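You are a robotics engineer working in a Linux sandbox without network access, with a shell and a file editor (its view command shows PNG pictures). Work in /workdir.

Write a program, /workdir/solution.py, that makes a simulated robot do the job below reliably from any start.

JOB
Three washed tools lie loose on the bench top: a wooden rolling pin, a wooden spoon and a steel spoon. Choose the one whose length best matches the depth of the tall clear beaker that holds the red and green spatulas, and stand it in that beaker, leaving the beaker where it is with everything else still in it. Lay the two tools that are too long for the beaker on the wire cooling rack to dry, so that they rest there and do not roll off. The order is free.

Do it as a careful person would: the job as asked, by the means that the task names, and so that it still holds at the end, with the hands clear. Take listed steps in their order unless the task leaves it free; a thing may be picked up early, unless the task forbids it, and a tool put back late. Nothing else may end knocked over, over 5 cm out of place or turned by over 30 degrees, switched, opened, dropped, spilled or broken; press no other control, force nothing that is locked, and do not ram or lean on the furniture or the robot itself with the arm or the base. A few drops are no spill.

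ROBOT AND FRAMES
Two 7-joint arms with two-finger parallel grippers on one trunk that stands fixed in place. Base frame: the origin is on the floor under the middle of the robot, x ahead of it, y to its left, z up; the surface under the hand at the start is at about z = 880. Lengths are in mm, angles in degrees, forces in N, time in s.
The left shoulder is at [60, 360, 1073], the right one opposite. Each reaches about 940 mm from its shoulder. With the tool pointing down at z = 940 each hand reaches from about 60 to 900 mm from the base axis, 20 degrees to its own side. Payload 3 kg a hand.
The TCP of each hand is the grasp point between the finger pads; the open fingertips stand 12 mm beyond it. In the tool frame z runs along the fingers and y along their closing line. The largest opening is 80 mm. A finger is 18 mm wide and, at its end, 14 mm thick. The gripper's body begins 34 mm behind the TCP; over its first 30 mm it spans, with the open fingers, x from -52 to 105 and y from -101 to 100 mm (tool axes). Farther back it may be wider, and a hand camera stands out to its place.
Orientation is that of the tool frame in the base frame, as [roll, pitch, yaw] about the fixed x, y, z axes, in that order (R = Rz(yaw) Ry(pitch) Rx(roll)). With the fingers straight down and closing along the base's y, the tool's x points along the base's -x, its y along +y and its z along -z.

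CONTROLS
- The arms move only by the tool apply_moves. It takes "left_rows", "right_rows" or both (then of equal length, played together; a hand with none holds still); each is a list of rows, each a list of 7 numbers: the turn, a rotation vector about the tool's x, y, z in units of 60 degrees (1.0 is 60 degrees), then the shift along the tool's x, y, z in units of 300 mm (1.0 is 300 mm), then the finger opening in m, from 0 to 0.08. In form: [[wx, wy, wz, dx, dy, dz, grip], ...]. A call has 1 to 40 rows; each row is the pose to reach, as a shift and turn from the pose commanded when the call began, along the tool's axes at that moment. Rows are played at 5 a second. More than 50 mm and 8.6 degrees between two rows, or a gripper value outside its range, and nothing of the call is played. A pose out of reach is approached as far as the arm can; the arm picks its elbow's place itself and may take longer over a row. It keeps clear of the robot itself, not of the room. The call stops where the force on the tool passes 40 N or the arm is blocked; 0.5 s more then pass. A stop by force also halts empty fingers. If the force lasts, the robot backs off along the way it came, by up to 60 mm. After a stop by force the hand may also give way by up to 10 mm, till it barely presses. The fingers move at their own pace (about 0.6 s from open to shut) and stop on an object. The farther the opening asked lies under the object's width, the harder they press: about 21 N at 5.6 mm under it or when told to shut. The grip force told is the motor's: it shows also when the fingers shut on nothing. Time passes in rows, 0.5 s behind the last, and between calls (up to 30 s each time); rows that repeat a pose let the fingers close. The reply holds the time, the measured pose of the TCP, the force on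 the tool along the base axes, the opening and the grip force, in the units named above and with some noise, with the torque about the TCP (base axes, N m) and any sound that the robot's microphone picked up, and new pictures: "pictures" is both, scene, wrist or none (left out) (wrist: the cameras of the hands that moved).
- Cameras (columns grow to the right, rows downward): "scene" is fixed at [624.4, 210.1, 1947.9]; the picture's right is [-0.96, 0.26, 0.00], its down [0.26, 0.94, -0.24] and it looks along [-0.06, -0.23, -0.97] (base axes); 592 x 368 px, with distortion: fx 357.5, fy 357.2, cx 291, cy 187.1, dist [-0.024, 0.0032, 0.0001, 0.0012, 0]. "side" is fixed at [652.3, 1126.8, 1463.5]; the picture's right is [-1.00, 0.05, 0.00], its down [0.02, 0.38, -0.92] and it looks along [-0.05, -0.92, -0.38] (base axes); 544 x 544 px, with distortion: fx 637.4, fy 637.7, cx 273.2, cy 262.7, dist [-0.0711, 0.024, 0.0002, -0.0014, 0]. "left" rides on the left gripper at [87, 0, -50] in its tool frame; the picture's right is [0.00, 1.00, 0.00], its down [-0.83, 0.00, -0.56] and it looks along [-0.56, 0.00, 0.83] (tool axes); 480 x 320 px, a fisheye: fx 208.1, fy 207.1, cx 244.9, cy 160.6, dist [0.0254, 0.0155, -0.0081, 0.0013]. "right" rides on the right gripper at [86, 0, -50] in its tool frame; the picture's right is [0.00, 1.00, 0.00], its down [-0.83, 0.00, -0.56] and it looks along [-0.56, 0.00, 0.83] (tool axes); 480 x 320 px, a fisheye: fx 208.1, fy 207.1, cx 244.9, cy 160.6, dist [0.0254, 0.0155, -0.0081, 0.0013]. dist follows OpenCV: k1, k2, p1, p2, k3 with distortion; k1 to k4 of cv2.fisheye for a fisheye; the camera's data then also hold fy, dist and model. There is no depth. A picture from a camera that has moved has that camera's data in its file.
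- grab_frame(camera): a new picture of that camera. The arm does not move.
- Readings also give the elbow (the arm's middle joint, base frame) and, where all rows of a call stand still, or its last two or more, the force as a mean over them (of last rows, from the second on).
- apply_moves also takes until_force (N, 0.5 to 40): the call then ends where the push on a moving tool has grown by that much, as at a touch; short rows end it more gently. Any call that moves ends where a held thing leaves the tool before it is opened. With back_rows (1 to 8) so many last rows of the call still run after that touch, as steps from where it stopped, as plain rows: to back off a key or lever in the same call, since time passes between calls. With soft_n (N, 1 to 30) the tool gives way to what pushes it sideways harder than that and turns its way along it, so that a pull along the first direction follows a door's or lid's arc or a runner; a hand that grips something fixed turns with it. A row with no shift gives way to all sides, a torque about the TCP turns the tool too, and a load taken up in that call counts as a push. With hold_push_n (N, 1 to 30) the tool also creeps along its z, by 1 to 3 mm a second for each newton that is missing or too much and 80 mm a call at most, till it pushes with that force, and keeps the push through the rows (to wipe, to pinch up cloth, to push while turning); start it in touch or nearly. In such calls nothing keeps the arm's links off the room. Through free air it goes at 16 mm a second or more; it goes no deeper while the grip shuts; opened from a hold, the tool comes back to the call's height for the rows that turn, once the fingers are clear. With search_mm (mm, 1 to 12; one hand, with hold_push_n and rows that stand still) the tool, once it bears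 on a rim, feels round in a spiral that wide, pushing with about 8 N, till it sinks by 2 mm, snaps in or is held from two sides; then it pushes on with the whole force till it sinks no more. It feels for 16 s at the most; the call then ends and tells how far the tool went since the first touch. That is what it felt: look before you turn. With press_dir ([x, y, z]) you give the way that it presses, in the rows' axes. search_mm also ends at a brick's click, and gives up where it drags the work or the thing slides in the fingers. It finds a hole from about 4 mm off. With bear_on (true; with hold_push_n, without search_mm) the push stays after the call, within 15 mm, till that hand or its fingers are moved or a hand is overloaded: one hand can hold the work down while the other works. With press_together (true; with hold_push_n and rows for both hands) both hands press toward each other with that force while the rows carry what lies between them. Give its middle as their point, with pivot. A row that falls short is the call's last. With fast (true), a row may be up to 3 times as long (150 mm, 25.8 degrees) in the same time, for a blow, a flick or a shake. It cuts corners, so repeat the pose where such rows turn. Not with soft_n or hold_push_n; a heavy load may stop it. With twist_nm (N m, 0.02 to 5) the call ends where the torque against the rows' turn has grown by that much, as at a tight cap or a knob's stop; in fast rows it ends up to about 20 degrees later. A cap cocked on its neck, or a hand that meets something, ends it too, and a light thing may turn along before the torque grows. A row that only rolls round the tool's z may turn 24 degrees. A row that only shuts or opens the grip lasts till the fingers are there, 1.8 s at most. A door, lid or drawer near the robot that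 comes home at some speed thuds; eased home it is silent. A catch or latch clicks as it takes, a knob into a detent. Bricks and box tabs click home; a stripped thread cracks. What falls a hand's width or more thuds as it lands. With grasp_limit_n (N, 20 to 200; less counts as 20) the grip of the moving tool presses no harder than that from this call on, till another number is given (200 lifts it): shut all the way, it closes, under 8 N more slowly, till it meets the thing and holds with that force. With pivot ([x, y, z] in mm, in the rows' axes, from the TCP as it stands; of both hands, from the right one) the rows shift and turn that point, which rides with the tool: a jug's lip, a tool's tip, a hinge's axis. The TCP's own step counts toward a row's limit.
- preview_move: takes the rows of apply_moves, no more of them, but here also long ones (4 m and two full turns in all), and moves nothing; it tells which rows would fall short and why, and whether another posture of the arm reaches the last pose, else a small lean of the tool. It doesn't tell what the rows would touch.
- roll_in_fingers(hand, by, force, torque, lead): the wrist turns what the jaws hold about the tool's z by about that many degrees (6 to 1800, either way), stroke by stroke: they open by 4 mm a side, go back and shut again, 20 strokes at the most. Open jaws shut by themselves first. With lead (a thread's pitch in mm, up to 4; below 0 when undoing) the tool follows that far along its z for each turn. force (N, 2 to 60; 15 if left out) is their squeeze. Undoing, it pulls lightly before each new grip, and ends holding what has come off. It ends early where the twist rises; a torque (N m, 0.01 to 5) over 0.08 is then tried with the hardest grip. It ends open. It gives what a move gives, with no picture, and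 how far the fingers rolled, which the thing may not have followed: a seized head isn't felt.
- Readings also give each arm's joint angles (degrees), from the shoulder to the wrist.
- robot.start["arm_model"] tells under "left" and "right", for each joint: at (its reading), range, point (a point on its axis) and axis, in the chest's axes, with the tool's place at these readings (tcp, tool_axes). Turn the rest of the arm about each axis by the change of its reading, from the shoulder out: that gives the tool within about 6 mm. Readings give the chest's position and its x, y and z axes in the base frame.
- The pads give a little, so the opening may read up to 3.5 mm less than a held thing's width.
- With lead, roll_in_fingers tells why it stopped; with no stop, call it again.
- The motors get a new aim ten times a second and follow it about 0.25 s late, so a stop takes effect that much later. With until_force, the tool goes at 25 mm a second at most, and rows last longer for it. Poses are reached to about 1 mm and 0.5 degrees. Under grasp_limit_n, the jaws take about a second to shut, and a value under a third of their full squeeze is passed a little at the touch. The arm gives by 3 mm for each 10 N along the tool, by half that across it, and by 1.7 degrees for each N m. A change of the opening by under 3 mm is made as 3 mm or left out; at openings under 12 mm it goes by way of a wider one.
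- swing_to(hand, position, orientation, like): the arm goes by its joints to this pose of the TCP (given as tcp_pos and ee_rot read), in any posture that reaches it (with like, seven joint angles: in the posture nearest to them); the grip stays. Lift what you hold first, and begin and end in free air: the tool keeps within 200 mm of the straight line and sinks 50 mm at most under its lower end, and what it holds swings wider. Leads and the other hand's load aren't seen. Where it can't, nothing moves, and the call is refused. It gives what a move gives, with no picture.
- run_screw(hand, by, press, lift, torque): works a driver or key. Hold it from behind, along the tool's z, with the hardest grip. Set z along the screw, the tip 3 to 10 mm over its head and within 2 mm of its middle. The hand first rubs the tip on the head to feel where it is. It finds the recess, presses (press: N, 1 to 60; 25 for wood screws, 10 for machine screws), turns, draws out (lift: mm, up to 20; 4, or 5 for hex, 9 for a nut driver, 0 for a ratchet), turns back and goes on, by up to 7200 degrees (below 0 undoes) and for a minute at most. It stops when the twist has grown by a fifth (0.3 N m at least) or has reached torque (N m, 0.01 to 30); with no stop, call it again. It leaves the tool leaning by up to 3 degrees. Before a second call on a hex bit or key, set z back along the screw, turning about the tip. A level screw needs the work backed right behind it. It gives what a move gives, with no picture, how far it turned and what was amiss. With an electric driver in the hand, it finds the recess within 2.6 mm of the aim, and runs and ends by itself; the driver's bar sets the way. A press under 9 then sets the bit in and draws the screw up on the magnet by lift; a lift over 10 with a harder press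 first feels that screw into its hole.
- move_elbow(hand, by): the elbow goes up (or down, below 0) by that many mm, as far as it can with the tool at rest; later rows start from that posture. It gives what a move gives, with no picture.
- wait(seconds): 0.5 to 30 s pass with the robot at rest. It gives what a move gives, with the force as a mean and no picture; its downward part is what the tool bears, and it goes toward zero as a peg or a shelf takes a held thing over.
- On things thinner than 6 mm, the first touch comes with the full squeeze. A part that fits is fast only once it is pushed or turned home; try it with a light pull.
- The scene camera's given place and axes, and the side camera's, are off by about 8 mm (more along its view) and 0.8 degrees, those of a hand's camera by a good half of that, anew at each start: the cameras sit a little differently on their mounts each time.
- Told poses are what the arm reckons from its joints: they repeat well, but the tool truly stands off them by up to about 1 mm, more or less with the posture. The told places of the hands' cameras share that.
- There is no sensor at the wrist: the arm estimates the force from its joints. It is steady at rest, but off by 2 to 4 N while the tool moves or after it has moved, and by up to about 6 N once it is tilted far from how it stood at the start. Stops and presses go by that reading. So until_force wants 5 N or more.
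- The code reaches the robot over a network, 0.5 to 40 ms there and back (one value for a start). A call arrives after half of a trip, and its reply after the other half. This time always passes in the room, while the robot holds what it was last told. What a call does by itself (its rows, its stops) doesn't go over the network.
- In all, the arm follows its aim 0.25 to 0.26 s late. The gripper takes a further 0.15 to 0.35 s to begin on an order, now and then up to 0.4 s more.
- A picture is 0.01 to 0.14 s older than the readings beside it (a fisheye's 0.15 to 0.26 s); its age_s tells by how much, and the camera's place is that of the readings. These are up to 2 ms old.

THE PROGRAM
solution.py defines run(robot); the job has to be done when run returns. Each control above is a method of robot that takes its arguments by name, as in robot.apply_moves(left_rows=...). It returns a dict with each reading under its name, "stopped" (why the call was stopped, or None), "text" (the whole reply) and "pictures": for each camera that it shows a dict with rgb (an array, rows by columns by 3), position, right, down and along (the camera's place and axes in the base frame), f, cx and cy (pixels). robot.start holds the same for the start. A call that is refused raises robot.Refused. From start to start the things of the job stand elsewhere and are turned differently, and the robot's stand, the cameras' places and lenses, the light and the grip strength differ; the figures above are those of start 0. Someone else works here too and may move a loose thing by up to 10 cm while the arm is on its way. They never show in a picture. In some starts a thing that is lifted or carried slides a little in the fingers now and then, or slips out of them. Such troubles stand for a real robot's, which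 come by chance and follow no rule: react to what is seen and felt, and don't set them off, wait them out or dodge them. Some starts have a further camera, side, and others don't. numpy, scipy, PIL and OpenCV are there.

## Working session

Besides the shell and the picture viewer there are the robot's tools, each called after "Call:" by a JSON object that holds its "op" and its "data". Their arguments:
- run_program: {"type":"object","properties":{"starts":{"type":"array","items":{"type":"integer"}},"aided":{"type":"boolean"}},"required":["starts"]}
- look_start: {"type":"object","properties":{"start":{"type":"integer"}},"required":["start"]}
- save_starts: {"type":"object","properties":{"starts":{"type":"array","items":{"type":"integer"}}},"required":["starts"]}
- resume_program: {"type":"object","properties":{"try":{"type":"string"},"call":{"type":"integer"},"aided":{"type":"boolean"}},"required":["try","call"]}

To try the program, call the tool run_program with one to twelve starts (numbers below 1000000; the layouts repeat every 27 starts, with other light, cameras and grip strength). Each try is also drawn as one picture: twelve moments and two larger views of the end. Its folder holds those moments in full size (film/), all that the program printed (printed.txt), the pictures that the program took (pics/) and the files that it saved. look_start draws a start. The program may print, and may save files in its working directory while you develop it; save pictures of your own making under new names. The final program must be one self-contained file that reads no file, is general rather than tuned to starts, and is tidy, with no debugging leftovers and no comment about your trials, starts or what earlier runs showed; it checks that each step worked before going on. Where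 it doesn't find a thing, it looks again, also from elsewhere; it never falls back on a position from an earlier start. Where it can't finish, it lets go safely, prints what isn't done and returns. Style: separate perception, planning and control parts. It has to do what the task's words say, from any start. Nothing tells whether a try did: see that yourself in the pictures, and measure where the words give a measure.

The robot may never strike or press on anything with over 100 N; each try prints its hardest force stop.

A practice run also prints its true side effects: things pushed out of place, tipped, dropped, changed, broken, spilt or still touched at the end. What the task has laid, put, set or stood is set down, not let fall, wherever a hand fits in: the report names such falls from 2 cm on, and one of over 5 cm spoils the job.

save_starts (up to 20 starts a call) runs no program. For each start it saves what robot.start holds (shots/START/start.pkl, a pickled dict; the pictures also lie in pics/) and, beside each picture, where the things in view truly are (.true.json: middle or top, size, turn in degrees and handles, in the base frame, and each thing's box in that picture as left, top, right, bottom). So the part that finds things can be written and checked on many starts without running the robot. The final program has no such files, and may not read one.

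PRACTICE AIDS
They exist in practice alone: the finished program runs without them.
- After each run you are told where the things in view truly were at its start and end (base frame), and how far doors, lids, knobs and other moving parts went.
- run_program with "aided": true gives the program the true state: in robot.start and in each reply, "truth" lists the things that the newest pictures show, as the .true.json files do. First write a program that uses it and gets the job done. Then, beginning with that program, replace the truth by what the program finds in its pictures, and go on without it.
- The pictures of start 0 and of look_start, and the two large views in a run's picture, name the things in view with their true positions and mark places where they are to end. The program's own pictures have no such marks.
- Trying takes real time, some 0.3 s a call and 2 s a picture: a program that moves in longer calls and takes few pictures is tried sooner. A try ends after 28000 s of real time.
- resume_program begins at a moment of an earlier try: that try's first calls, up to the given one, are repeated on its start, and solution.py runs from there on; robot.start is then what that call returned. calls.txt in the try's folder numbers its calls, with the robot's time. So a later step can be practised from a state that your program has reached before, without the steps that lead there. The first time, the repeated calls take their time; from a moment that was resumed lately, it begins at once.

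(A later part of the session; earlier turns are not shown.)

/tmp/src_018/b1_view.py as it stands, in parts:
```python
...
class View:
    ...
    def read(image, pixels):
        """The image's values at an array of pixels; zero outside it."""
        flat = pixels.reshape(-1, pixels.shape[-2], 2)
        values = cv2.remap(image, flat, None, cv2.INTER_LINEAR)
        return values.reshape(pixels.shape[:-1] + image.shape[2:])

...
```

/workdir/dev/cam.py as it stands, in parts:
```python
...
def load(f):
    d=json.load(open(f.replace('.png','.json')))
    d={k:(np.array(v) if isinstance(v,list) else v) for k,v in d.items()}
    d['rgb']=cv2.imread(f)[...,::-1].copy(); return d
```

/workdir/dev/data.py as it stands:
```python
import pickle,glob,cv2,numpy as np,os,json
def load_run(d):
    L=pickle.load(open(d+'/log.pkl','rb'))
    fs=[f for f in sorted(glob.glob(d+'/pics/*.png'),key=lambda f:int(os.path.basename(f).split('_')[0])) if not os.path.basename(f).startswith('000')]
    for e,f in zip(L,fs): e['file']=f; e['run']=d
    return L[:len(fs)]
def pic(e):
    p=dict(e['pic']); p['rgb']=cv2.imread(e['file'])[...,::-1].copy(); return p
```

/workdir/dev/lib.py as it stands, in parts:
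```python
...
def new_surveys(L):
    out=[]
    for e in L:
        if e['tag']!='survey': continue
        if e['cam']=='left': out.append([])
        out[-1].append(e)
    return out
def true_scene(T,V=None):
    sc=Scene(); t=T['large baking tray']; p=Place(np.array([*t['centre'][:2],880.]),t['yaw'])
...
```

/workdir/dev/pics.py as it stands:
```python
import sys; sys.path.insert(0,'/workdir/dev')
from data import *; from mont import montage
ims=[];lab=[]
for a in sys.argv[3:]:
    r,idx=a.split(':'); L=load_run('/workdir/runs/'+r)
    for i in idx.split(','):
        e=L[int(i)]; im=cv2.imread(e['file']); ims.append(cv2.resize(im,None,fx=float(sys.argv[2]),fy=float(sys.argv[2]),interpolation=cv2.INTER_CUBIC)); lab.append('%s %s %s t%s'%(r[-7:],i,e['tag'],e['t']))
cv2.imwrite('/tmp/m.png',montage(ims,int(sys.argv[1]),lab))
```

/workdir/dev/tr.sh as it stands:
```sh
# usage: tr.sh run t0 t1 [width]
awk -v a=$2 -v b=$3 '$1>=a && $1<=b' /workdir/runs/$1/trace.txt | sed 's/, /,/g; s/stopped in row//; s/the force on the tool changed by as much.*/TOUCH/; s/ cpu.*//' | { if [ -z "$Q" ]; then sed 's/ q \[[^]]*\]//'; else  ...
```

```bash
cd /workdir; sh dev/tr.sh 022_start23 135 225 220; grep -l "follow.*left the tool\|carry.*left the tool\|shift.*left the tool" runs/*/trace.txt; grep -h "left the tool" runs/*/trace.txt | sed 's/, /,/g; s/ q \[[^]]*\]//' | cut -c1-130
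```

```text
135.4 M aim r [370,-340,1051] 91 -6 22 e [0,1,1] F [0,1,-1] w 80.0 
137.2 M inspect r [314,-377,1052] 91 -12 0 e [0,0,0] F [2,1,-1] w 80.0 
137.2 L 22 r inspect
137.2 E track rol moved 23.1 [312,-300,880] yaw 91 p 0 s 0.67 err [3.6,-0.4,-0.9]
140.2 M inspect r [315,-340,1052] 91 -12 0 e [0,0,0] F [1,1,0] w 80.0 
140.2 L 23 r inspect
140.2 E track rol moved 0.8 [311,-298,880] yaw 91 p 0 s 0.85 err [2.0,-1.0,-0.7]
142.4 M aim r [344,-347,986] 91 -6 22 e [1,0,0] F [-2,1,2] w 80.0 
142.4 L 24 r aim
142.4 E track rol moved 0.9 [312,-335,880] yaw 91 p 0 s 0.69 err [39.1,-1.3,-1.4]
145.6 M pick r [340,-298,979] 91 0 22 e [0,0,0] F [0,0,2] w 80.0 
148.9 M pick r [316,-298,918] 91 0 22 e [0,0,0] F [1,2,1] w 80.0 
150.7 M pick r [314,-298,913] 91 0 22 e [-1,0,0] F [0,1,0] w 80.0 
152.6 G r 0.0 w 55.7
154.2 M follow r [314,-298,918] 91 0 22 e [0,-1,-2] F [0,2,-6] w 55.7 
154.2 PEEK rolling pin [2.5,2.1,-5.3] yaw 1 tilt 0 gf 26.0 w 55.7
157.1 M follow r [370,-292,918] 91 0 22 e [-6,-1,3] F [-2,1,0] w 55.1  6 (right hand): TOUCH
157.1 PEEK rolling pin [1.7,4.7,-12.6] yaw 1 tilt 5 gf 26.0 w 55.1
158.2 M follow r [364,-293,881] 90 0 22 e [0,0,40] F [-2,0,0] w 55.1  3 (right hand): TOUCH
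158.2 PEEK rolling pin [1.7,4.7,-12.6] yaw 1 tilt 5 gf 26.2 w 55.1
160.0 G r 68.0 w 68.0
162.3 M withdraw_right r [390,-293,986] 90 0 22 e [1,0,0] F [0,2,0] w 68.0 
163.7 M withdraw_right r [390,-293,1080] 90 0 22 e [-1,0,0] F [0,1,0] w 68.0 
167.6 M withdraw_right r [450,-264,1220] 0 -10 0 e [1,0,0] F [0,0,-1] w 68.0 
168.5 M go_home l [560,326,1270] 0 10 0 e [0,0,0] F [0,0,-1] w 80.0 
170.1 M go_home r [335,-174,1260] 0 -4 0 e [0,1,0] F [0,0,1] w 80.0 
170.1 L 25 l overlook
170.1 L 26 r overlook
172.7 M overlook r [680,-174,1230] 0 2 0 e [0,0,-2] F [0,1,1] w 80.0 
172.7 L 27 r overlook
172.7 E rack True [784,-114,880] yaw 155 p 0 s 0.38 err [9.8,3.5,-0.5]
172.7 E tools True rol [352,-291,880] yaw 90 p 0 s 0.92 err [-0.5,-4.5,-0.7] | woo [445,-61,880] yaw 270 p 0 s 0.91 err [-1.6,-5.3,0.3]
182.8 M inspect r [354,-331,1052] 90 -12 0 e [0,1,0] F [0,1,1] w 80.0 
182.8 L 28 r inspect
182.8 E track rol moved 4.2 [356,-294,880] yaw 90 p 0 s 0.86 err [3.5,-0.5,-0.5]
185.0 M aim r [388,-344,986] 90 -6 22 e [0,-1,0] F [0,0,0] w 80.0 
185.0 L 29 r aim
185.0 E track rol moved 22.6 [356,-331,880] yaw 89 p 0 s 0.63 err [39.9,-1.1,-1.7]
188.1 M aim r [414,-336,1051] 90 -6 22 e [0,1,0] F [0,1,-1] w 80.0 
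189.9 M inspect r [357,-371,1052] 89 -12 0 e [0,0,-1] F [0,1,0] w 80.0 
189.9 L 30 r inspect
189.9 E track rol moved 23.3 [355,-294,880] yaw 90 p 0 s 0.75 err [2.6,-0.8,-0.7]
193.2 M inspect r [358,-334,1052] 90 -12 0 e [0,0,0] F [0,1,0] w 80.0 
193.2 L 31 r inspect
193.2 E track rol moved 0.4 [356,-293,880] yaw 90 p 0 s 0.86 err [2.2,-0.5,-0.6]
195.6 M aim r [388,-343,986] 90 -6 22 e [0,0,0] F [0,2,0] w 80.0 
195.6 L 32 r aim
195.6 E track rol moved 2.2 [355,-329,880] yaw 89 p 0 s 0.65 err [37.5,-2.0,-1.7]
198.5 M pick r [384,-294,979] 89 0 22 e [0,0,0] F [0,1,2] w 80.0 
202.0 M pick r [359,-293,918] 89 0 22 e [0,0,0] F [1,2,1] w 80.0 
203.8 M pick r [357,-293,913] 89 0 22 e [0,0,0] F [-1,1,1] w 80.0 
205.5 G r 0.0 w 55.7
207.1 M follow r [357,-293,918] 89 0 22 e [0,0,-2] F [1,0,-5] w 55.7 
207.1 PEEK rolling pin [2.5,1.8,-5.5] yaw 1 tilt 1 gf 26.0 w 55.7
208.4 M follow r [371,-292,918] 89 0 22 e [1,0,2] F [-1,1,-4] w 55.7 
208.4 PEEK rolling pin [1.8,1.7,-5.0] yaw 1 tilt 1 gf 25.7 w 55.7
210.3 M follow r [371,-292,943] 89 0 22 e [0,1,1] F [0,1,0] w 0.0  4 (right hand): the held thing left the tool; the commanded pose is now the measured one
212.4 M withdraw_right r [397,-291,1009] 89 0 22 e [0,0,0] F [0,0,-1] w 0.0 
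213.6 M withdraw_right r [397,-291,1080] 89 0 22 e [0,0,-1] F [-1,1,0] w 0.0 
217.3 M withdraw_right r [450,-264,1220] 0 -10 0 e [0,0,0] F [0,2,-1] w 0.0 
218.2 M go_home l [560,326,1270] 0 10 0 e [0,0,0] F [0,0,-1] w 80.0 
219.9 M go_home r [335,-174,1260] 0 -4 0 e [0,0,0] F [0,1,0] w 80.0 
221.1 S r [336,-174,1260] [12,-38,14,125,10,97,24] w 80.0
221.1 L 33 l overlook
221.1 L 34 r overlook
223.8 M overlook r [680,-174,1230] 0 2 0 e [-1,2,1] F [0,1,3] w 80.0 
223.8 L 35 r overlook
223.8 E rack True [784,-114,880] yaw 155 p 0 s 0.35 err [9.3,3.1,-0.4]
223.8 E tools False woo [445,-62,880] yaw 271 p 0 s 0.91 err [-1.1,-5.0,0.7]
runs/015_start12/trace.txt
runs/015_start9/trace.txt
runs/018_start23/trace.txt
runs/019_start45/trace.txt
runs/019_start51/trace.txt
runs/020_start59/trace.txt
runs/020_start62/trace.txt
runs/022_start23/trace.txt
runs/022_start59/trace.txt
32.2 turn_on_bench right [ 380 -120  963] 150 0 0 err [0.6 0.3 0.1] el [  46 -351 1399] F [-0.9,-1.3,-1.8] w 0.0 stopped in row 4 
86.9 pick right [ 377 -153  914] -87 0 0 err [-0.1  0.  -0.4] el [  59 -331 1398] F [-0.5,-2.4,-2.0] w 0.0 stopped in row 4 (right
113.0 pick right [ 376 -157  914] -84 0 0 err [-0.6 -0.2 -0.4] el [  49 -321 1397] F [0.5,-1.1,0.4] w 0.0 stopped in row 4 (right 
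147.3 hand_over right [ 580 -120 1095] 90 90 0 err [-175.7  -31.8 -117.6] el [  28 -332 1397] F [-0.6,-1.0,-1.0] w 0.0 stopped in 
278.4 lay_on_rack right [ 600 -222  958] 98 0 0 err [ -19.1 -230.4    0.6] el [ 171 -373 1380] F [0.7,-1.5,-1.0] w 0.0 stopped in 
93.3 lay_on_rack right [ 600 -244  952] 93 0 0 err [ 0.2  0.4 -0.5] el [ 193 -341 1371] F [-0.5,-0.7,-0.6] w 0.0 stopped in row 10
118.1 pick right [ 366 -326  914] 87 0 0 err [ 0.3 -0.4  0.3] el [   1 -410 1390] F [0.3,-1.1,-2.0] w 0.0 stopped in row 4 (right 
25.2 pick right [450  50 914] 90 0 0 err [0.1 0.1 0.5] el [ 200 -268 1354] F [0.5,0.3,-0.9] w 0.0 stopped in row 4 (right hand): t
51.4 hand_over right [ 580   40 1095] 90 90 0 err [ -81.9    8.4 -102.5] el [ 198 -281 1358] F [-1.0,-0.6,-0.2] w 0.0 stopped in r
27.2 hand_over right [ 580 -120 1095] 90 90 0 err [  -9.3   -8.8 -111.5] el [ 178 -317 1375] F [-0.7,0.7,-0.2] w 0.0 stopped in ro
137.5 lay_on_rack right [ 600 -205  963] 90 0 0 err [-158.9   49.8    1. ] el [  76 -337 1398] F [-1.8,-0.4,-0.2] w 0.0 stopped in
164.1 lay_on_rack right [ 600 -205  963] 90 0 0 err [-90.1  25.9   0.2] el [ 127 -330 1391] F [-0.9,1.2,0.0] w 0.0 stopped in row 
191.4 lay_on_rack right [ 600 -205  963] 90 0 0 err [0.5 0.6 0.3] el [ 197 -341 1369] F [-0.4,-1.0,-0.4] w 0.0 stopped in row 11 (
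250.6 lay_on_rack right [ 600 -220  958] 90 0 0 err [ -41.  -246.4    0.6] el [ 156 -374 1385] F [0.3,0.1,-1.1] w 0.0 stopped in r
105.5 M stand_in_beaker l [829,168,1218] 36 42 0 e [-94,-93,-15] F [0,-4,-1] w 0.0 stopped in row 6 (left hand): the held thing le
110.1 M hand_over r [568,-190,970] 86 0 0 e [0,0,-4] F [-1,1,1] w 0.0 stopped in row 6 (right hand): the held thing left the tool;
227.3 M carry r [440,-233,903] 90 0 8 e [0,0,2] F [1,1,2] w 0.0 stopped in row 10 (right hand): the held thing left the tool; the 
283.6 M carry r [561,-181,903] -24 0 14 e [-37,-16,0] F [2,0,1] w 0.0 stopped in row 6 (right hand): the held thing left the tool;
217.5 M hand_over r [481,-328,970] 131 0 0 e [0,0,-14] F [1,0,-1] w 0.0 stopped in row 5 (right hand): the held thing left the too
81.1 M stand_in_beaker l [825,123,1217] 34 42 0 e [-169,-198,-36] F [0,-2,0] w 0.0 stopped in row 4 (left hand): the held thing le
465.4 M carry r [406,-149,903] 80 0 8 e [0,0,2] F [0,0,0] w 0.0 stopped in row 2 (right hand): the held thing left the tool; the c
555.4 M carry r [641,-190,903] 87 0 -7 e [-158,27,1] F [0,0,2] w 0.0 stopped in row 6 (right hand): the held thing left the tool; 
225.9 M hand_over r [398,-272,970] -20 0 0 e [0,0,-21] F [2,0,0] w 0.0 stopped in row 5 (right hand): the held thing left the tool
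333.8 M hand_over r [489,52,970] 80 -20 0 e [0,0,-10] F [1,0,-2] w 0.0 stopped in row 5 (right hand): the held thing left the tool
273.6 M hand_over r [547,-31,970] 86 0 0 e [-1,0,-1] F [1,-1,-1] w 0.0 stopped in row 6 (right hand): the held thing left the tool
583.3 M hand_over r [664,-88,970] -61 8 0 e [0,-1,-1] F [0,-2,-2] w 0.0 stopped in row 5 (right hand): the held thing left the too
94.2 M hand_over r [542,-27,970] 97 0 0 e [1,0,-24] F [-1,1,1] w 0.0 stopped in row 5 (right hand): the held thing left the tool; 
139.6 M hand_over r [542,-20,970] 96 0 0 e [0,0,-15] F [-2,2,-1] w 0.0 stopped in row 5 (right hand): the held thing left the tool
960.9 M carry r [780,-109,960] -27 0 6 e [1,2,5] F [-1,0,1] w 0.0 stopped in row 13 (right hand): the held thing left the tool; th
95.8 M hand_over r [520,-120,1060] 90 0 0 e [-9,29,-22] F [0,1,2] w 0.0 stopped in row 8 (right hand): the held thing left the too
271.0 M carry r [565,-233,930] 92 0 -4 e [0,-1,0] F [1,-2,0] w 0.0 stopped in row 3 (right hand): the held thing left the tool; th
44.2 M hand_over r [576,-143,970] 88 0 0 e [0,0,0] F [-1,-1,-1] w 0.0 stopped in row 7 (right hand): the held thing left the tool;
80.6 M hand_over r [520,-169,1060] 90 0 0 e [2,2,-2] F [-1,-1,0] w 0.0 stopped in row 5 (right hand): the held thing left the tool
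214.9 M carry r [440,-149,903] 121 0 8 e [-27,4,1] F [-1,-1,2] w 0.0 stopped in row 7 (right hand): the held thing left the tool; 
275.8 M carry r [708,-155,930] 90 0 -14 e [0,0,0] F [2,0,0] w 0.0 stopped in row 11 (right hand): the held thing left the tool; th
252.3 M carry r [620,-247,903] 91 0 8 e [0,0,2] F [1,1,1] w 0.0 stopped in row 2 (right hand): the held thing left the tool; the c
290.8 M carry r [617,-248,903] 91 0 -8 e [0,0,1] F [0,3,1] w 0.0 stopped in row 2 (right hand): the held thing left the tool; the 
326.1 M carry r [696,-248,903] 95 0 -1 e [1,0,1] F [-1,1,3] w 0.0 stopped in row 5 (right hand): the held thing left the tool; the
213.1 M carry r [850,-172,938] 90 0 -14 e [-230,-116,11] F [-4,0,16] w 0.0 stopped in row 6 (right hand): the held thing left the 
40.5 M hand_over r [576,-142,970] 87 0 0 e [1,0,-31] F [0,-2,0] w 0.0 stopped in row 4 (right hand): the held thing left the tool;
142.2 M stand_in_beaker l [782,166,1217] 39 42 0 e [-123,-152,-26] F [0,0,-1] w 0.0 stopped in row 6 (left hand): the held thing l
210.3 M follow r [371,-292,943] 89 0 22 e [0,1,1] F [0,1,0] w 0.0 stopped in row 4 (right hand): the held thing left the tool; the
128.9 M stand_in_beaker l [774,223,1218] 34 42 0 e [-101,-134,-18] F [1,-3,1] w 0.0 stopped in row 7 (left hand): the held thing l
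65.2 M stand_in_beaker l [782,166,1217] 39 42 0 e [-147,-181,-31] F [0,0,-2] w 0.0 stopped in row 5 (left hand): the held thing le
284.4 M follow r [574,-498,945] -2 0 -22 e [0,0,1] F [1,1,0] w 0.0 stopped in row 4 (right hand): the held thing left the tool; th
```

```bash
cd /workdir; python3 dev/pics.py 3 1.3 022_start59:38,39,40,41,42 && echo ok
```

```text
ok
```

View /tmp/m.png

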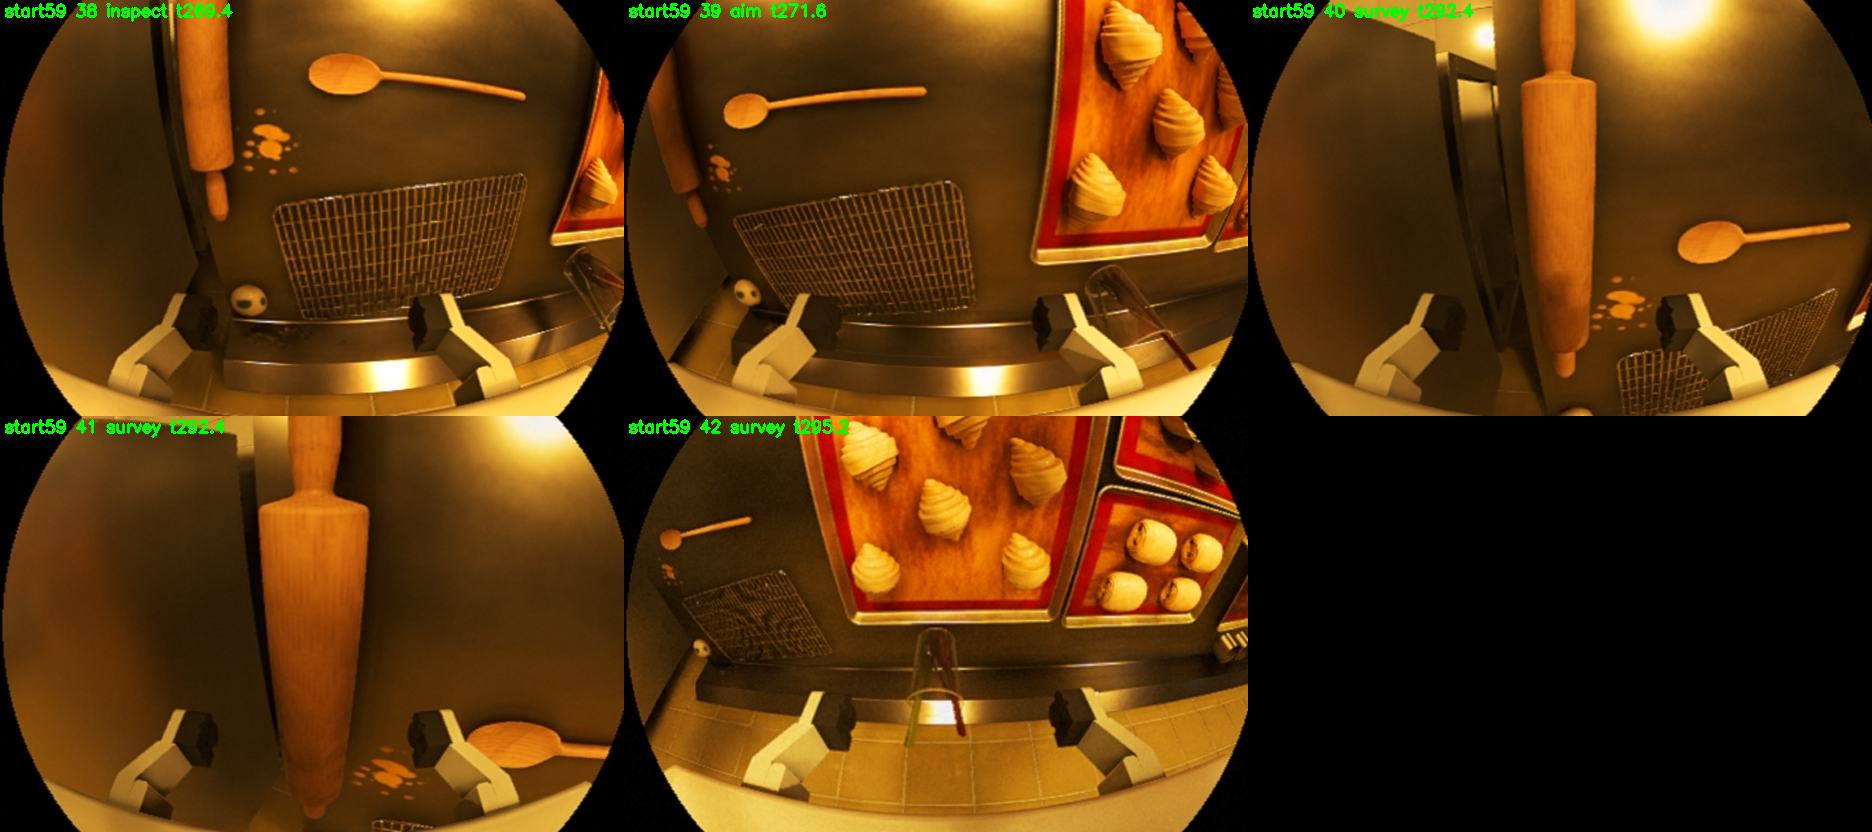

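```bash
cd /workdir; for d in runs/01[6-9]_* runs/02[0-2]_*; do awk -v d=$(basename $d) '$2=="M" && $3=="pick"{last=$0} $2=="G" && $4=="0.0" && $6>49 {print d, last}' $d/trace.txt | sed 's/, /,/g; s/ e \[.*//'; done | awk '{print $1,$6,$7,$9}' | column -c 200; sh dev/tr.sh 022_start59 235 269 200 | grep -v " L " | tail -22; grep -n "def find_trays" -A32 src/b2_bench.py
```

```text
241.8 M overlook r [680,-377,1160] 0 -4 0 e [1,0,-2] F [0,2,-1] w 80.0 
241.8 E rack True [868,-222,880] yaw 99 p 0 s 0.30 err [1.8,6.4,0.7]
241.8 E tools False rol [579,-501,880] yaw -2 p 0 s 0.79 err [2.0,0.2,-0.1] | woo [603,-233,880] yaw 270 p 0 s 0.93 err [-0.2,-2.0,1.1] | ste [575,-546,880] yaw 169 p 0 s 0.56 err [353.4,-797.4,-143.5
250.6 M overlook r [660,-67,1160] 0 -4 0 e [1,0,0] F [1,1,1] w 80.0 
250.6 E rack True [869,-221,880] yaw 99 p 0 s 0.32 err [2.4,6.1,0.6]
250.6 E tools False rol [579,-501,880] yaw -2 p 0 s 0.79 err [2.0,0.2,-0.1] | woo [603,-233,880] yaw 270 p 0 s 0.93 err [-0.2,-2.0,1.1] | ste [575,-546,880] yaw 169 p 0 s 0.56 err [353.4,-797.4,-143.5
250.6 E tools False rol [579,-501,880] yaw -2 p 0 s 0.79 err [2.0,0.2,-0.1] | woo [603,-233,880] yaw 270 p 0 s 0.93 err [-0.2,-2.0,1.1] | ste [575,-546,880] yaw 169 p 0 s 0.56 err [353.4,-797.4,-143.5
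250.6 E dropped [575,-546,880] yaw 169 p 0 s 0.56 err [353.4,-797.4,-143.5] T [[917.0,256.0,975.0],-47.0,75]
72:def find_trays(top):
73-    """The baking trays, known by their red liners, as one low box and one for what they hold.
74-
75-    The boxes lie along the nearest liner's right border and run on to the patch's near side.
76-    """
77-    red = cv2.morphologyEx((top.merged("redness") > 0.5).astype(np.uint8), cv2.MORPH_CLOSE,
78-                           np.ones((5, 5), np.uint8))
79-    count, labels, stats, _ = cv2.connectedComponentsWithStats(red)
80-    large = [k for k in range(1, count) if stats[k, 2:4].min() * top.step > 200.0]
81-    if not large:
82-        return []
83-    sure, liners = top.points[np.isin(labels, large)], top.points[red > 0]
84-    liners = liners[(liners[:, 0] <= sure[:, 0].max()) & (liners[:, 1] > sure[:, 1].min() - 40.0)]
85-
86-    def border(yaw):
87-        across = liners @ heading(yaw + 90)
88-        return (across < np.percentile(across, 0.2) + 12.0).sum()
89-
90-    frame = Place(BENCH_Z * UP, max(np.arange(-12.0, 12.1, 0.5), key=border))
91-    low, high = np.percentile(frame.local(liners), (0.2, 99.9), axis=0)[:, :2]
92-    low[0] = min(low[0], top.low[0])
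93-    place, (length, width) = Place(frame.point(*(low + high) / 2), frame.yaw), high - low
94-    return [Block(place, length + 2 * TRAY_RIM, width + 2 * TRAY_RIM, BENCH_Z + 26.0),
95-            Block(place, length - 40.0, width - 40.0, BENCH_Z + 75.0)]
96-
97-
98-def placed(points, poses):
99-    """A shape's points at many poses, which are rows of (x, y, z, yaw, pitch)."""
100-    turns = Rotation.from_euler("ZY", poses[:, 3:5] * (1, -1), degrees=True).as_matrix()
101-    return np.einsum("nij,kj->nki", turns, points) + poses[:, None, :3]
102-
103-
104-def fit_rack(views, guess, spread):bash: column: command not found
```

```bash
cd /workdir; for d in runs/01[6-9]_* runs/02[0-2]_*; do sed 's/, /,/g' $d/trace.txt | awk -v d=$(basename $d) '$2=="M" && $3=="pick"{last=$5" "$6" r"$8} $2=="G" && $4=="0.0" && $6>49 {print d, last}'; done | paste - - - ; python3 dev/rep.py 022; grep newcomer runs/0{18,19,20,21,22}_*/trace.txt | awk '{print $5}' | sort -n | tr '\n' ' '
```

```text
016_start12 [404,-371,906] 3 r0	016_start12 [464,-217,906] 1 r0	016_start13 [384,-475,906] 23 r0
017_start12 [403,-372,906] 3 r0	017_start16 [456,-301,906] 90 r0	017_start19 [355,-288,906] 2 r0
017_start21 [461,-394,906] 85 r0	018_start12 [404,-372,906] 3 r0	018_start19 [363,-288,906] 2 r0
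018_start22 [546,-373,906] 90 r0	018_start23 [313,-294,913] -89 r-22	019_start40 [384,-474,906] 23 r0
019_start41 [457,-356,906] 90 r0	019_start42 [417,-313,906] -15 r0	019_start43 [454,-305,906] 90 r0
019_start44 [520,-403,906] -5 r0	019_start45 [512,-339,906] 91 r0	019_start46 [363,-287,906] 1 r0
019_start48 [463,-394,906] 85 r0	019_start49 [546,-377,912] 89 r0	019_start50 [313,-296,913] 90 r22
019_start51 [521,-454,906] -12 r0	019_start52 [319,-257,913] 74 r22	020_start54 [488,-436,906] -10 r0
020_start55 [413,-410,906] 6 r0	020_start56 [456,-306,906] 90 r0	020_start57 [455,-257,906] 89 r0
020_start58 [471,-389,906] -14 r0	020_start59 [574,-501,906] -2 r0	020_start60 [433,-391,906] -18 r0
020_start61 [548,-399,906] 82 r0	020_start62 [419,-419,906] 24 r0	020_start62 [600,-308,907] 37 r0
020_start63 [541,-558,913] 6 r-22	020_start64 [455,-356,906] 90 r0	020_start65 [485,-314,906] 92 r0
021_start36 [539,-559,906] 6 r0	021_start57 [455,-256,906] 90 r0	021_start62 [420,-418,906] 24 r0
021_start63 [541,-559,906] 6 r0	022_start12 [403,-371,906] 3 r0	022_start23 [314,-298,913] 91 r22
022_start23 [357,-293,913] 89 r22	022_start45 [512,-339,906] 91 r0	022_start51 [521,-453,906] -12 r0
022_start59 [574,-498,913] -2 r-22	022_start62 [419,-418,906] 24 r0	
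12 spot0.71 bk37.5/0.72[-2.0,0.1] bk34.3/0.53[-1.7,0.4] Gr5.8 dn15 T? T? T? T? Gr5.8 up0.60 Gl2.5 up0.88 new0.10 new0.69 Gr55.2 dn13 woo~inf woo~inf woo~inf woo~inf Gr10.0 dn14 X0
23 spot0.59 bk36.8/0.68[-0.7,-2.4] bk34.5/0.65[-1.2,-2.8] T? ste~7.4 Gr5.9 up0.62 Gl2.5 up0.94 new0.58 rol~24.2 rol~23.1 Gr55.7 rol~22.6 rol~23.3 Gr55.7 T? T? T? T? T? T? T? rol~54.4 T? T? T? T? T? T? T? Gr10.3 dn16 T? T? T? T? T? T? T? rol~49.4 T? T? T? T? T? T? T? rol~58.3 T? T? T? T? T? T? T? rol~47.3 rol~37.3 rol~42.1 rol~10.0 rol~inf T? T? T? T? T? T? T? rol~67.1 T? T? T? T? T? T? T? rol~45.5 T? T? T? T? T? T? T? rol~53.5 rol~37.7 rol~inf rol~80.2 rol~56.7 rol~37.7 T? T? T? T? T? T? T? rol~46.8 T? T? T? T? T? T? T? rol~46.2 T? T? T? T? T? T? T? rol~59.9 X1
45 spot0.66 bk36.1/0.70[0.1,-0.4] bk34.5/0.65[-0.9,-1.2] T? Gr5.8 dn18 T? ste~7.9 Gr5.4 up0.61 Gl2.2 T? T? T? T? T? T? T? ste~11.6 Gr1.8 dn19 T? Gr55.1 dn15 T? woo~6.6 Gr10.4 dn14 T? ste~10.3 Gr5.4 up0.71 Gl2.5 up0.93 new0.53 X4
51 spot0.65 bk39.4/0.72[-0.6,0.7] bk38.7/0.65[1.2,0.9] Gr6.0 up0.53 Gl2.5 T? T? T? T? T? T? T? Gr5.8 up0.59 Gl2.3 up0.93 low4 new0.59 Gr55.2 dn15 Gr9.9 dn14 X1
59 spot0.57 bk36.8/0.69[-0.1,-4.3] bk32.7/0.59[0.3,-4.0] Gr6.1 dn19 ste~inf ste~inf ste~inf ste~inf ste~5.4 Gr5.5 up0.67 Gl2.5 up0.95 new0.10 new0.29 T? T? T? T? T? T? T? Gr55.5 T? T? T? T? T? T? T? Gr10.1 dn14 T? T? T? T? T? T? T? rol~35.0 rol~inf rol~inf T? T? T? T? T? T? T? rol~30.9 rol~inf rol~inf T? T? T? T? T? T? T? ste~90.1 ste~inf ste~inf ste~inf T? T? T? T? T? T? T? ste~inf ste~inf ste~inf T? T? T? T? T? T? T? rol~42.1 rol~69.0 rol~39.8 rol~47.1 T? T? T? T? T? T? T? rol~39.7 rol~26.1 rol~inf rol~33.7 rol~8.0 rol~51.4 T? T? T? T? T? T? T? rol~42.3 rol~51.0 rol~63.8 T? T? T? T? T? T? T? X22
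62 spot0.45 spot0.75 bk11.9Emeasure_beakerFalse bk35.3/0.71[-1.4,-2.8] bk33.8/0.56[-1.7,-3.0] T? ste~inf ste~inf ste~inf ste~inf T? Gr6.0 up0.70 Gl2.4 up0.95 new0.49 Gr55.2 dn14 woo~5.9 Gr10.0 dn15 X0
-0.01 -0.01 -0.01 -0.00 0.00 0.01 0.01 0.01 0.02 0.02 0.02 0.03 0.03 0.04 0.06 0.09 0.09 0.10 0.10 0.12 0.12 0.24 0.26 0.29 0.32 0.36 0.44 0.45 0.45 0.47 0.48 0.49 0.51 0.53 0.53 0.53 0.55 0.55 0.56 0.56 0.57 0.58 0.58 0.59 0.59 0.59 0.60 0.61 0.62 0.63 0.64 0.65 0.68 0.69 0.70 0.84 0.84 
```

```bash
cd /workdir; grep -n "newcomer\|look_into\| L .*find_beaker" runs/022_start59/trace.txt | cut -c1-150; cat dev/pics.py; ls runs/022_start59/pics | head -50 | tr '\n' ' '
```

```text
15:12.4 L 5 l find_beaker
17:13.9 L 6 l find_beaker
124:184.7 M look_into_beaker l [822, 173, 1219] 33 42 0 e [0, 0, -2] q [16, 29, 6, 68, -41, 62, 66] F [2, 2, -2] w 80.0 
125:186.0 M look_into_beaker l [840, 174, 1104] 37 55 0 e [0, 0, 1] q [22, 33, -2, 79, -61, 50, 91] F [2, 0, 0] w 80.0 
126:186.0 L 28 l look_into_beaker
127:186.0 E newcomer False 0.10 cpu 0.1
128:187.6 M look_into_beaker l [822, 224, 1099] 12 57 0 e [0, 0, 1] q [12, 24, -5, 96, -73, 16, 84] F [2, 0, -1] w 80.0 
129:187.6 L 29 l look_into_beaker
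130:187.6 E newcomer False 0.29 cpu 0.1
131:189.4 M look_into_beaker l [822, 173, 1219] 33 42 0 e [1, -1, 0] q [17, 29, 5, 67, -40, 62, 66] F [2, 1, 0] w 80.0 
import sys; sys.path.insert(0,'/workdir/dev')
from data import *; from mont import montage
ims=[];lab=[]
for a in sys.argv[3:]:
    r,idx=a.split(':'); L=load_run('/workdir/runs/'+r)
    for i in idx.split(','):
        e=L[int(i)]; im=cv2.imread(e['file']); ims.append(cv2.resize(im,None,fx=float(sys.argv[2]),fy=float(sys.argv[2]),interpolation=cv2.INTER_CUBIC)); lab.append('%s %s %s t%s'%(r[-7:],i,e['tag'],e['t']))
cv2.imwrite('/tmp/m.png',montage(ims,int(sys.argv[1]),lab))
000_left.json 000_left.png 000_right.json 000_right.png 000_scene.json 000_scene.png 000_side.json 000_side.png 002_left.json 002_left.png 004_left.json 004_left.png 007_left.json 007_left.png 009_left.json 009_left.png 011_left.json 011_left.png 014_left.json 014_left.png 016_left.json 016_left.png 021_left.json 021_left.png 022_right.json 022_right.png 025_right.json 025_right.png 035_right.json 035_right.png 040_right.json 040_right.png 049_right.json 049_right.png 051_right.json 051_right.png 063_left.json 063_left.png 064_right.json 064_right.png 067_right.json 067_right.png 074_right.json 074_right.png 077_right.json 077_right.png 082_right.json 082_right.png 086_right.json 086_right.png 
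```

```bash
cd /workdir; python3 dev/pics.py 2 2 022_start59:5,28,6,29; cat dev/data.py; sed -n 1,140p src/b1_view.py
```

```text
import pickle,glob,cv2,numpy as np,os,json
def load_run(d):
    L=pickle.load(open(d+'/log.pkl','rb'))
    fs=[f for f in sorted(glob.glob(d+'/pics/*.png'),key=lambda f:int(os.path.basename(f).split('_')[0])) if not os.path.basename(f).startswith('000')]
    for e,f in zip(L,fs): e['file']=f; e['run']=d
    return L[:len(fs)]
def pic(e):
    p=dict(e['pic']); p['rgb']=cv2.imread(e['file'])[...,::-1].copy(); return p


# --------------------------------------------------------------------------------------------
# Perception
# --------------------------------------------------------------------------------------------

# The light side face of a finger, as (x, distance out from the pad, z) in the tool frame.
FINGER_FACE = np.array([(10.2, 17.7, -20.8), (9.0, 9.7, -3.0), (9.0, 9.7, 12.0), (9.0, 14.0, 12.0),
                        (9.6, 14.8, -3.6), (11.0, 24.6, -20.7), (10.7, 25.0, -31.0)])


def blur(image, sigma):
    return cv2.GaussianBlur(image, (0, 0), sigma)


def ramp(values, low, high):
    return np.clip((values - low) / (high - low), 0.0, 1.0)


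def prominence(image, gain, window):
    """How far an image stands above the median of its surroundings; gain sets the fineness."""
    levels = np.clip(128 + gain * (image - np.median(image)), 0, 255).astype(np.uint8)
    return (levels.astype(np.float32) - cv2.medianBlur(levels, window)) / gain


def best_fit(score, guess, spread, samples=300, rounds=7):
    """Maximises score, which rates many rows of parameters at once, by a narrowing search."""
    random = np.random.default_rng(0)
    best, spread = np.array(guess, dtype=float), np.array(spread, dtype=float)
    for _ in range(rounds):
        trials = best + spread * random.uniform(-1, 1, (samples, len(best)))
        trials[0] = best
        rates = score(trials)
        best, spread = trials[np.argmax(rates)], 0.55 * spread
    return best, float(rates.max())


def best_of(findings):
    return max(findings, key=lambda finding: finding.score)


class View:
    """A picture with its camera's model and the maps that the finders read."""

    def __init__(self, picture, hand=None):
        """hand is (TCP, tool axes, opening) for a camera that rides on a gripper."""
        self.rgb = picture["rgb"].astype(np.float32)
        self.position = np.array(picture["position"], dtype=float)
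        self.axes = np.array([picture["right"], picture["down"], picture["along"]], dtype=float)
        self.focal = np.array([picture["f"], picture.get("fy", picture["f"])])
        self.centre = np.array([picture["cx"], picture["cy"]])
        self.dist = np.append(picture.get("dist", ()), np.zeros(5))
        self.fisheye = picture.get("model") == "fisheye"
        self.hand = hand

    def project(self, points):
        """Pixels of points of the base frame; far outside the picture for points behind it."""
        local = ((np.asarray(points) - self.position) @ self.axes.T).astype(np.float32)
        x, y, z = local[..., 0], local[..., 1], local[..., 2]
        k = self.dist.astype(np.float32)
        if self.fisheye:
            radius = np.hypot(x, y) + 1e-6
            angle = np.arctan2(radius, z)
            a2 = angle * angle
            scale = angle * (1 + a2 * (k[0] + a2 * (k[1] + a2 * (k[2] + a2 * k[3])))) / radius
            u, v, seen = x * scale, y * scale, angle < 1.08
        else:
            x, y = x / np.maximum(z, 1.0), y / np.maximum(z, 1.0)
            r2 = x * x + y * y
            scale = 1 + r2 * (k[0] + r2 * (k[1] + r2 * k[4]))
            u = x * scale + 2 * k[2] * x * y + k[3] * (r2 + 2 * x * x)
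            v = y * scale + k[2] * (r2 + 2 * y * y) + 2 * k[3] * x * y
            seen = (z > 1.0) & (r2 < 2.0)
        pixels = np.stack([u, v], axis=-1) * self.focal + self.centre
        return np.where(seen[..., None], pixels, -1e3).astype(np.float32)

    @staticmethod
    def read(image, pixels):
        """The image's values at an array of pixels; zero outside it."""
        flat = pixels.reshape(-1, pixels.shape[-2], 2)
        values = cv2.remap(image, flat, None, cv2.INTER_LINEAR)
        return values.reshape(pixels.shape[:-1] + image.shape[2:])

    def sample(self, image, points):
        return self.read(image, self.project(points))

    @cached_property
    def room(self):
        """1 where the picture shows the room, 0 on its border and on the camera's own gripper."""
        mask = np.zeros(self.rgb.shape[:2], np.float32)
        mask[3:-3, 3:-3] = 1
        if self.hand:
            at, axes, opening = self.hand
            parts = [[(x, side * (opening / 2 + y), z) for x in (-11, 12)
                      for y, z in ((-1, 14), (16, 14), (-1, -5), (27, -20), (27, -34), (8, -34))]
                     for side in (-1, 1)]
            parts += [[(x, y + dy, -32) for x in (-30, 34) for dy in (0, 10)]
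                      for y in range(-100, 100, 10)]
            for part in parts:
                self._blank(mask, np.array(part) @ axes.T + at)
            mask[-24:] = 0
        return mask

    def _blank(self, mask, corners):
        pixels = self.project(corners)
        pixels = pixels[pixels[:, 0] > -500]
        if len(pixels) > 2:
            cv2.fillConvexPoly(mask, cv2.convexHull(pixels.round().astype(np.int32)), 0)

    def without(self, blocks):
        """The same view, with what lies in or behind these boxes left out."""
        view = copy.copy(self)
        view.room = self.room.copy()
        for block in blocks:
            self._blank(view.room, [at_height(corner, z) for corner in block.corners
                                    for z in (block.place.at[2], block.top)])
        return view

    def since(self, earlier):
        """The same view, in which only detail counts that an earlier one from here did not show."""
        now, then, near = blur(self.light, 0.6), blur(earlier.light, 0.6), np.ones((3, 3))
        now -= blur(np.clip(now - then, -0.1, 0.1), 25.0)
        drift = cv2.calcOpticalFlowFarneback(100 * now, 100 * then, None, 0.5, 2, 61, 3, 5, 1.1, 0)
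        pixels = np.dstack(np.indices(now.shape, np.float32)[::-1])
        then = self.read(then, pixels + drift.clip(-3.0, 3.0))
        change = np.maximum(now - cv2.dilate(then, near), cv2.erode(then, near) - now)
        fresh = blur(ramp(change, 0.02, 0.1), 0.8)
        view = copy.copy(self)
        view.busy = self.busy * fresh
        view.surface = np.dstack([self.surface[..., :2], view.busy])
        view.edges = {sigma: slopes * cv2.dilate(fresh, near)[..., None]
                      for sigma, slopes in self.edges.items()}
        return view

    @cached_property
    def light(self):
        """Brightness on a logarithmic scale, so that edges count alike in shade and in glare."""
        return np.log(self.rgb[..., :2].mean(axis=-1) + 25.0)

    @cached_property
```

View /tmp/m.png

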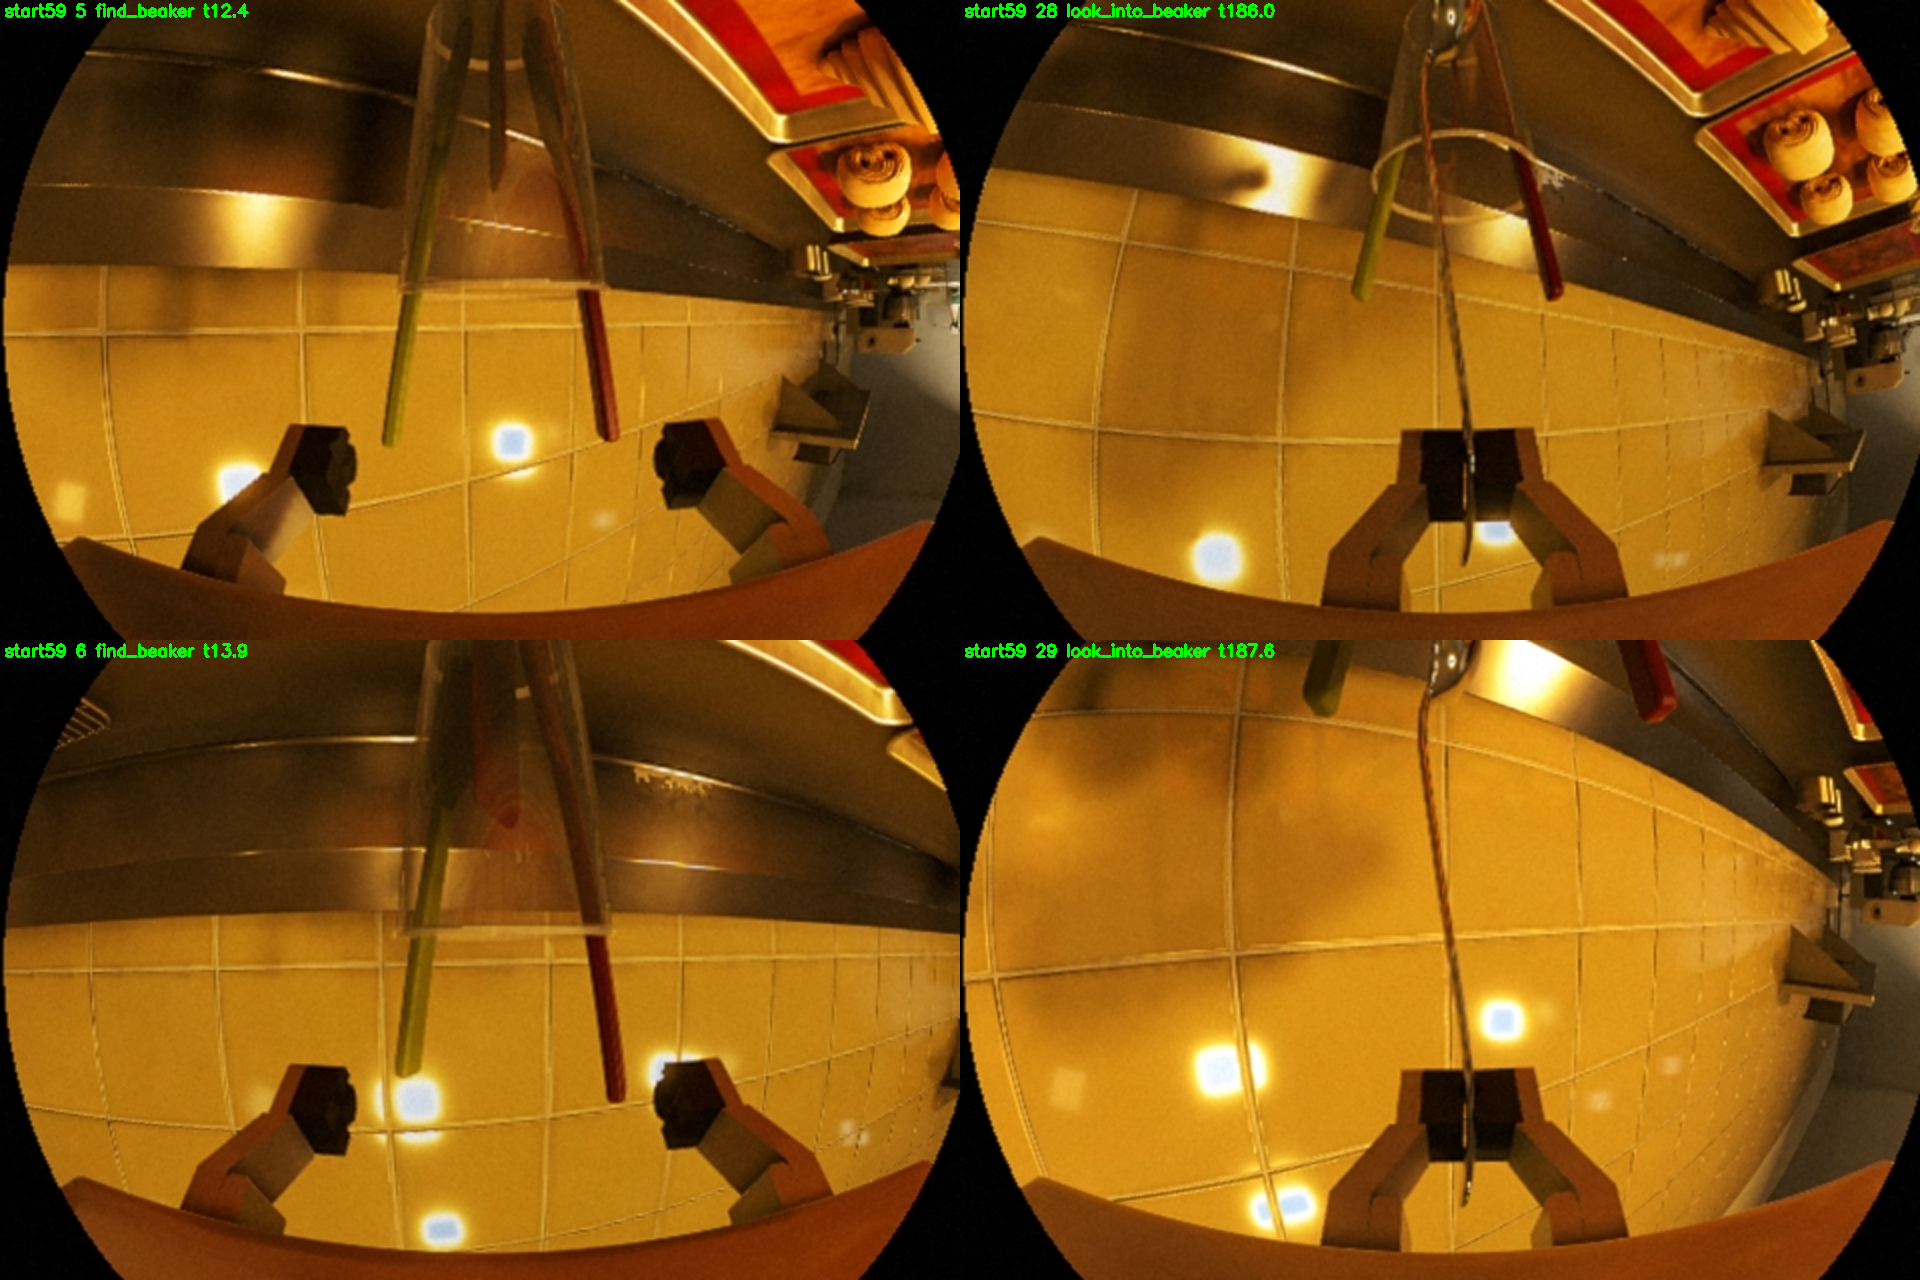

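```bash
cd /workdir; python3 - <<'E'
import re
s=open('dev/data.py').read()
s=s.replace("""    for e,f in zip(L,fs): e['file']=f; e['run']=d
    return L[:len(fs)]""","""    k=0
    for e in L:
        while k<len(fs) and not (fs[k].endswith(e['cam']+'.png') and np.allclose(json.load(open(fs[k][:-3]+'json'))['position'],e['pic']['position'],atol=0.3)): k+=1
        if k<len(fs): e['file']=fs[k]; e['run']=d
        k+=1
    return [e for e in L if 'file' in e]""")
open('dev/data.py','w').write(s)
E
python3 dev/pics.py 2 2 022_start59:5,28,6,29; sed -n 140,250p src/b1_view.py
```

```text
    @cached_property
    def redness(self):
        red, green = blur(self.rgb[..., 0], 0.7), blur(self.rgb[..., 1], 0.7)
        return (red - green) / (red + green + 40.0)

    @cached_property
    def tint(self):
        """How much redder than its surroundings a narrow thing is; below zero for a green one."""
        return self.room * prominence(self.redness, 400.0, 31)

    @cached_property
    def red(self):
        return blur(ramp(self.tint, 0.05, 0.2), 1.2)

    @cached_property
    def green(self):
        return blur(ramp(-self.tint, 0.012, 0.045), 1.2)

    @cached_property
    def glints(self):
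        """1 on thin light lines."""
        return self.room * blur(ramp(self.ridges, self.grain, self.grain + 0.03), 0.8)

    @cached_property
    def dark_lines(self):
        return self.room * blur(ramp(-prominence(self.light, 80.0, 17), 0.02, 0.2), 0.8)

    @cached_property
    def warmth(self):
        """How much more orange than the steel bench, which has the colour of the light."""
        red, green = self.rgb[..., 0], self.rgb[..., 1]
        return blur((red - green) / (0.5 * (red + green) + 130.0), 0.6)

    @cached_property
    def ridges(self):
        return blur(self.light, 0.8) - blur(self.light, 1.8)

    @cached_property
    def grain(self):
        """The strength of the ridges on smooth surfaces."""
        energy = blur(np.abs(self.ridges), 3.0)
        return max(float(np.percentile(energy[blur(self.room, 4.0) > 0.99], 25)), 0.002)

    @cached_property
    def busy(self):
        """0 on smooth surfaces, 1 on fine detail."""
        return ramp(blur(np.abs(self.ridges), 1.0), 1.3 * self.grain, 1.3 * self.grain + 0.022)

    @cached_property
    def surface(self):
        """Warmth, light and detail, each in units of the step from the bench to a tool."""
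        return np.dstack([self.warmth / 0.05, blur(self.light, 0.6) / 0.35, self.busy])

    def _slopes(self, image, sigma, floor):
        smooth = blur(image, sigma)
        slope = np.dstack([cv2.Sobel(smooth, -1, 1, 0), cv2.Sobel(smooth, -1, 0, 1)]) / 8
        return slope / (np.linalg.norm(slope, axis=-1, keepdims=True) + floor / sigma)

    @cached_property
    def edges(self):
        """Gradients of light and of warmth, each at most 1 long, at a coarse and a fine scale."""
        return {sigma: np.dstack([self._slopes(self.light, sigma, 0.012 + self.grain),
                                  self._slopes(self.warmth, sigma, 0.008)])
                for sigma in (2.0, 0.9)}

    def crossings(self, points, tangents, sigma):
        """How well the picture's edges follow a curve, point by point.

        Returns the fit of edges of any kind, the rise of light and of warmth toward the curve's
        left as seen from the camera, and whether each point is in view.
        """
        pixels = self.project(points)
        along = self.project(points + 0.5 * tangents) - pixels
        along /= np.linalg.norm(along, axis=-1, keepdims=True) + 1e-9
        tx, ty = along[..., 0], along[..., 1]
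        slope = self.read(self.edges[sigma], pixels)
        light = slope[..., 0] * ty - slope[..., 1] * tx
        warmth = slope[..., 2] * ty - slope[..., 3] * tx
        fit = np.abs(light) - np.abs(slope[..., 0] * tx + slope[..., 1] * ty)
        return fit, light, warmth, self.read(self.room, pixels)


def along_polyline(corners, step):
    """Evenly spaced points on a polyline, with its unit tangents there."""
    corners = np.asarray(corners, dtype=float)
    sides = np.diff(corners, axis=0)
    lengths = np.linalg.norm(sides, axis=1)
    ends = np.cumsum(lengths)
    run = np.arange(step / 2, ends[-1], step)
    index = np.searchsorted(ends, run)
    tangents = sides[index] / lengths[index, None]
    return corners[index + 1] - (ends[index] - run)[:, None] * tangents, tangents


def mount_error(view):
    """How far a hand's camera sits from its told place, in tool axes, judged by the fingers."""
    points, tangents = along_polyline(FINGER_FACE, 1.5)
    at, axes, opening = view.hand

    def score(shifts, sigma):
        total = 0.0
        for side in (-1, 1):
            face = (points + (0, opening / 2, 0)) * (1, side, 1) - shifts[:, None]
            fit, light, _, _ = view.crossings(face @ axes.T + at,
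                                              (tangents * (1, side, 1)) @ axes.T, sigma)
            total += (fit - side * light).mean(axis=1) / 2
        return total

    shift, _ = best_fit(lambda s: score(s, 2.0), np.zeros(3), (12, 10, 12), 2500, 3)
    shift, rate = best_fit(lambda s: score(s, 0.9), shift, (3, 2, 3), 500, 6)
    return shift if rate > 1.0 else np.zeros(3)
```

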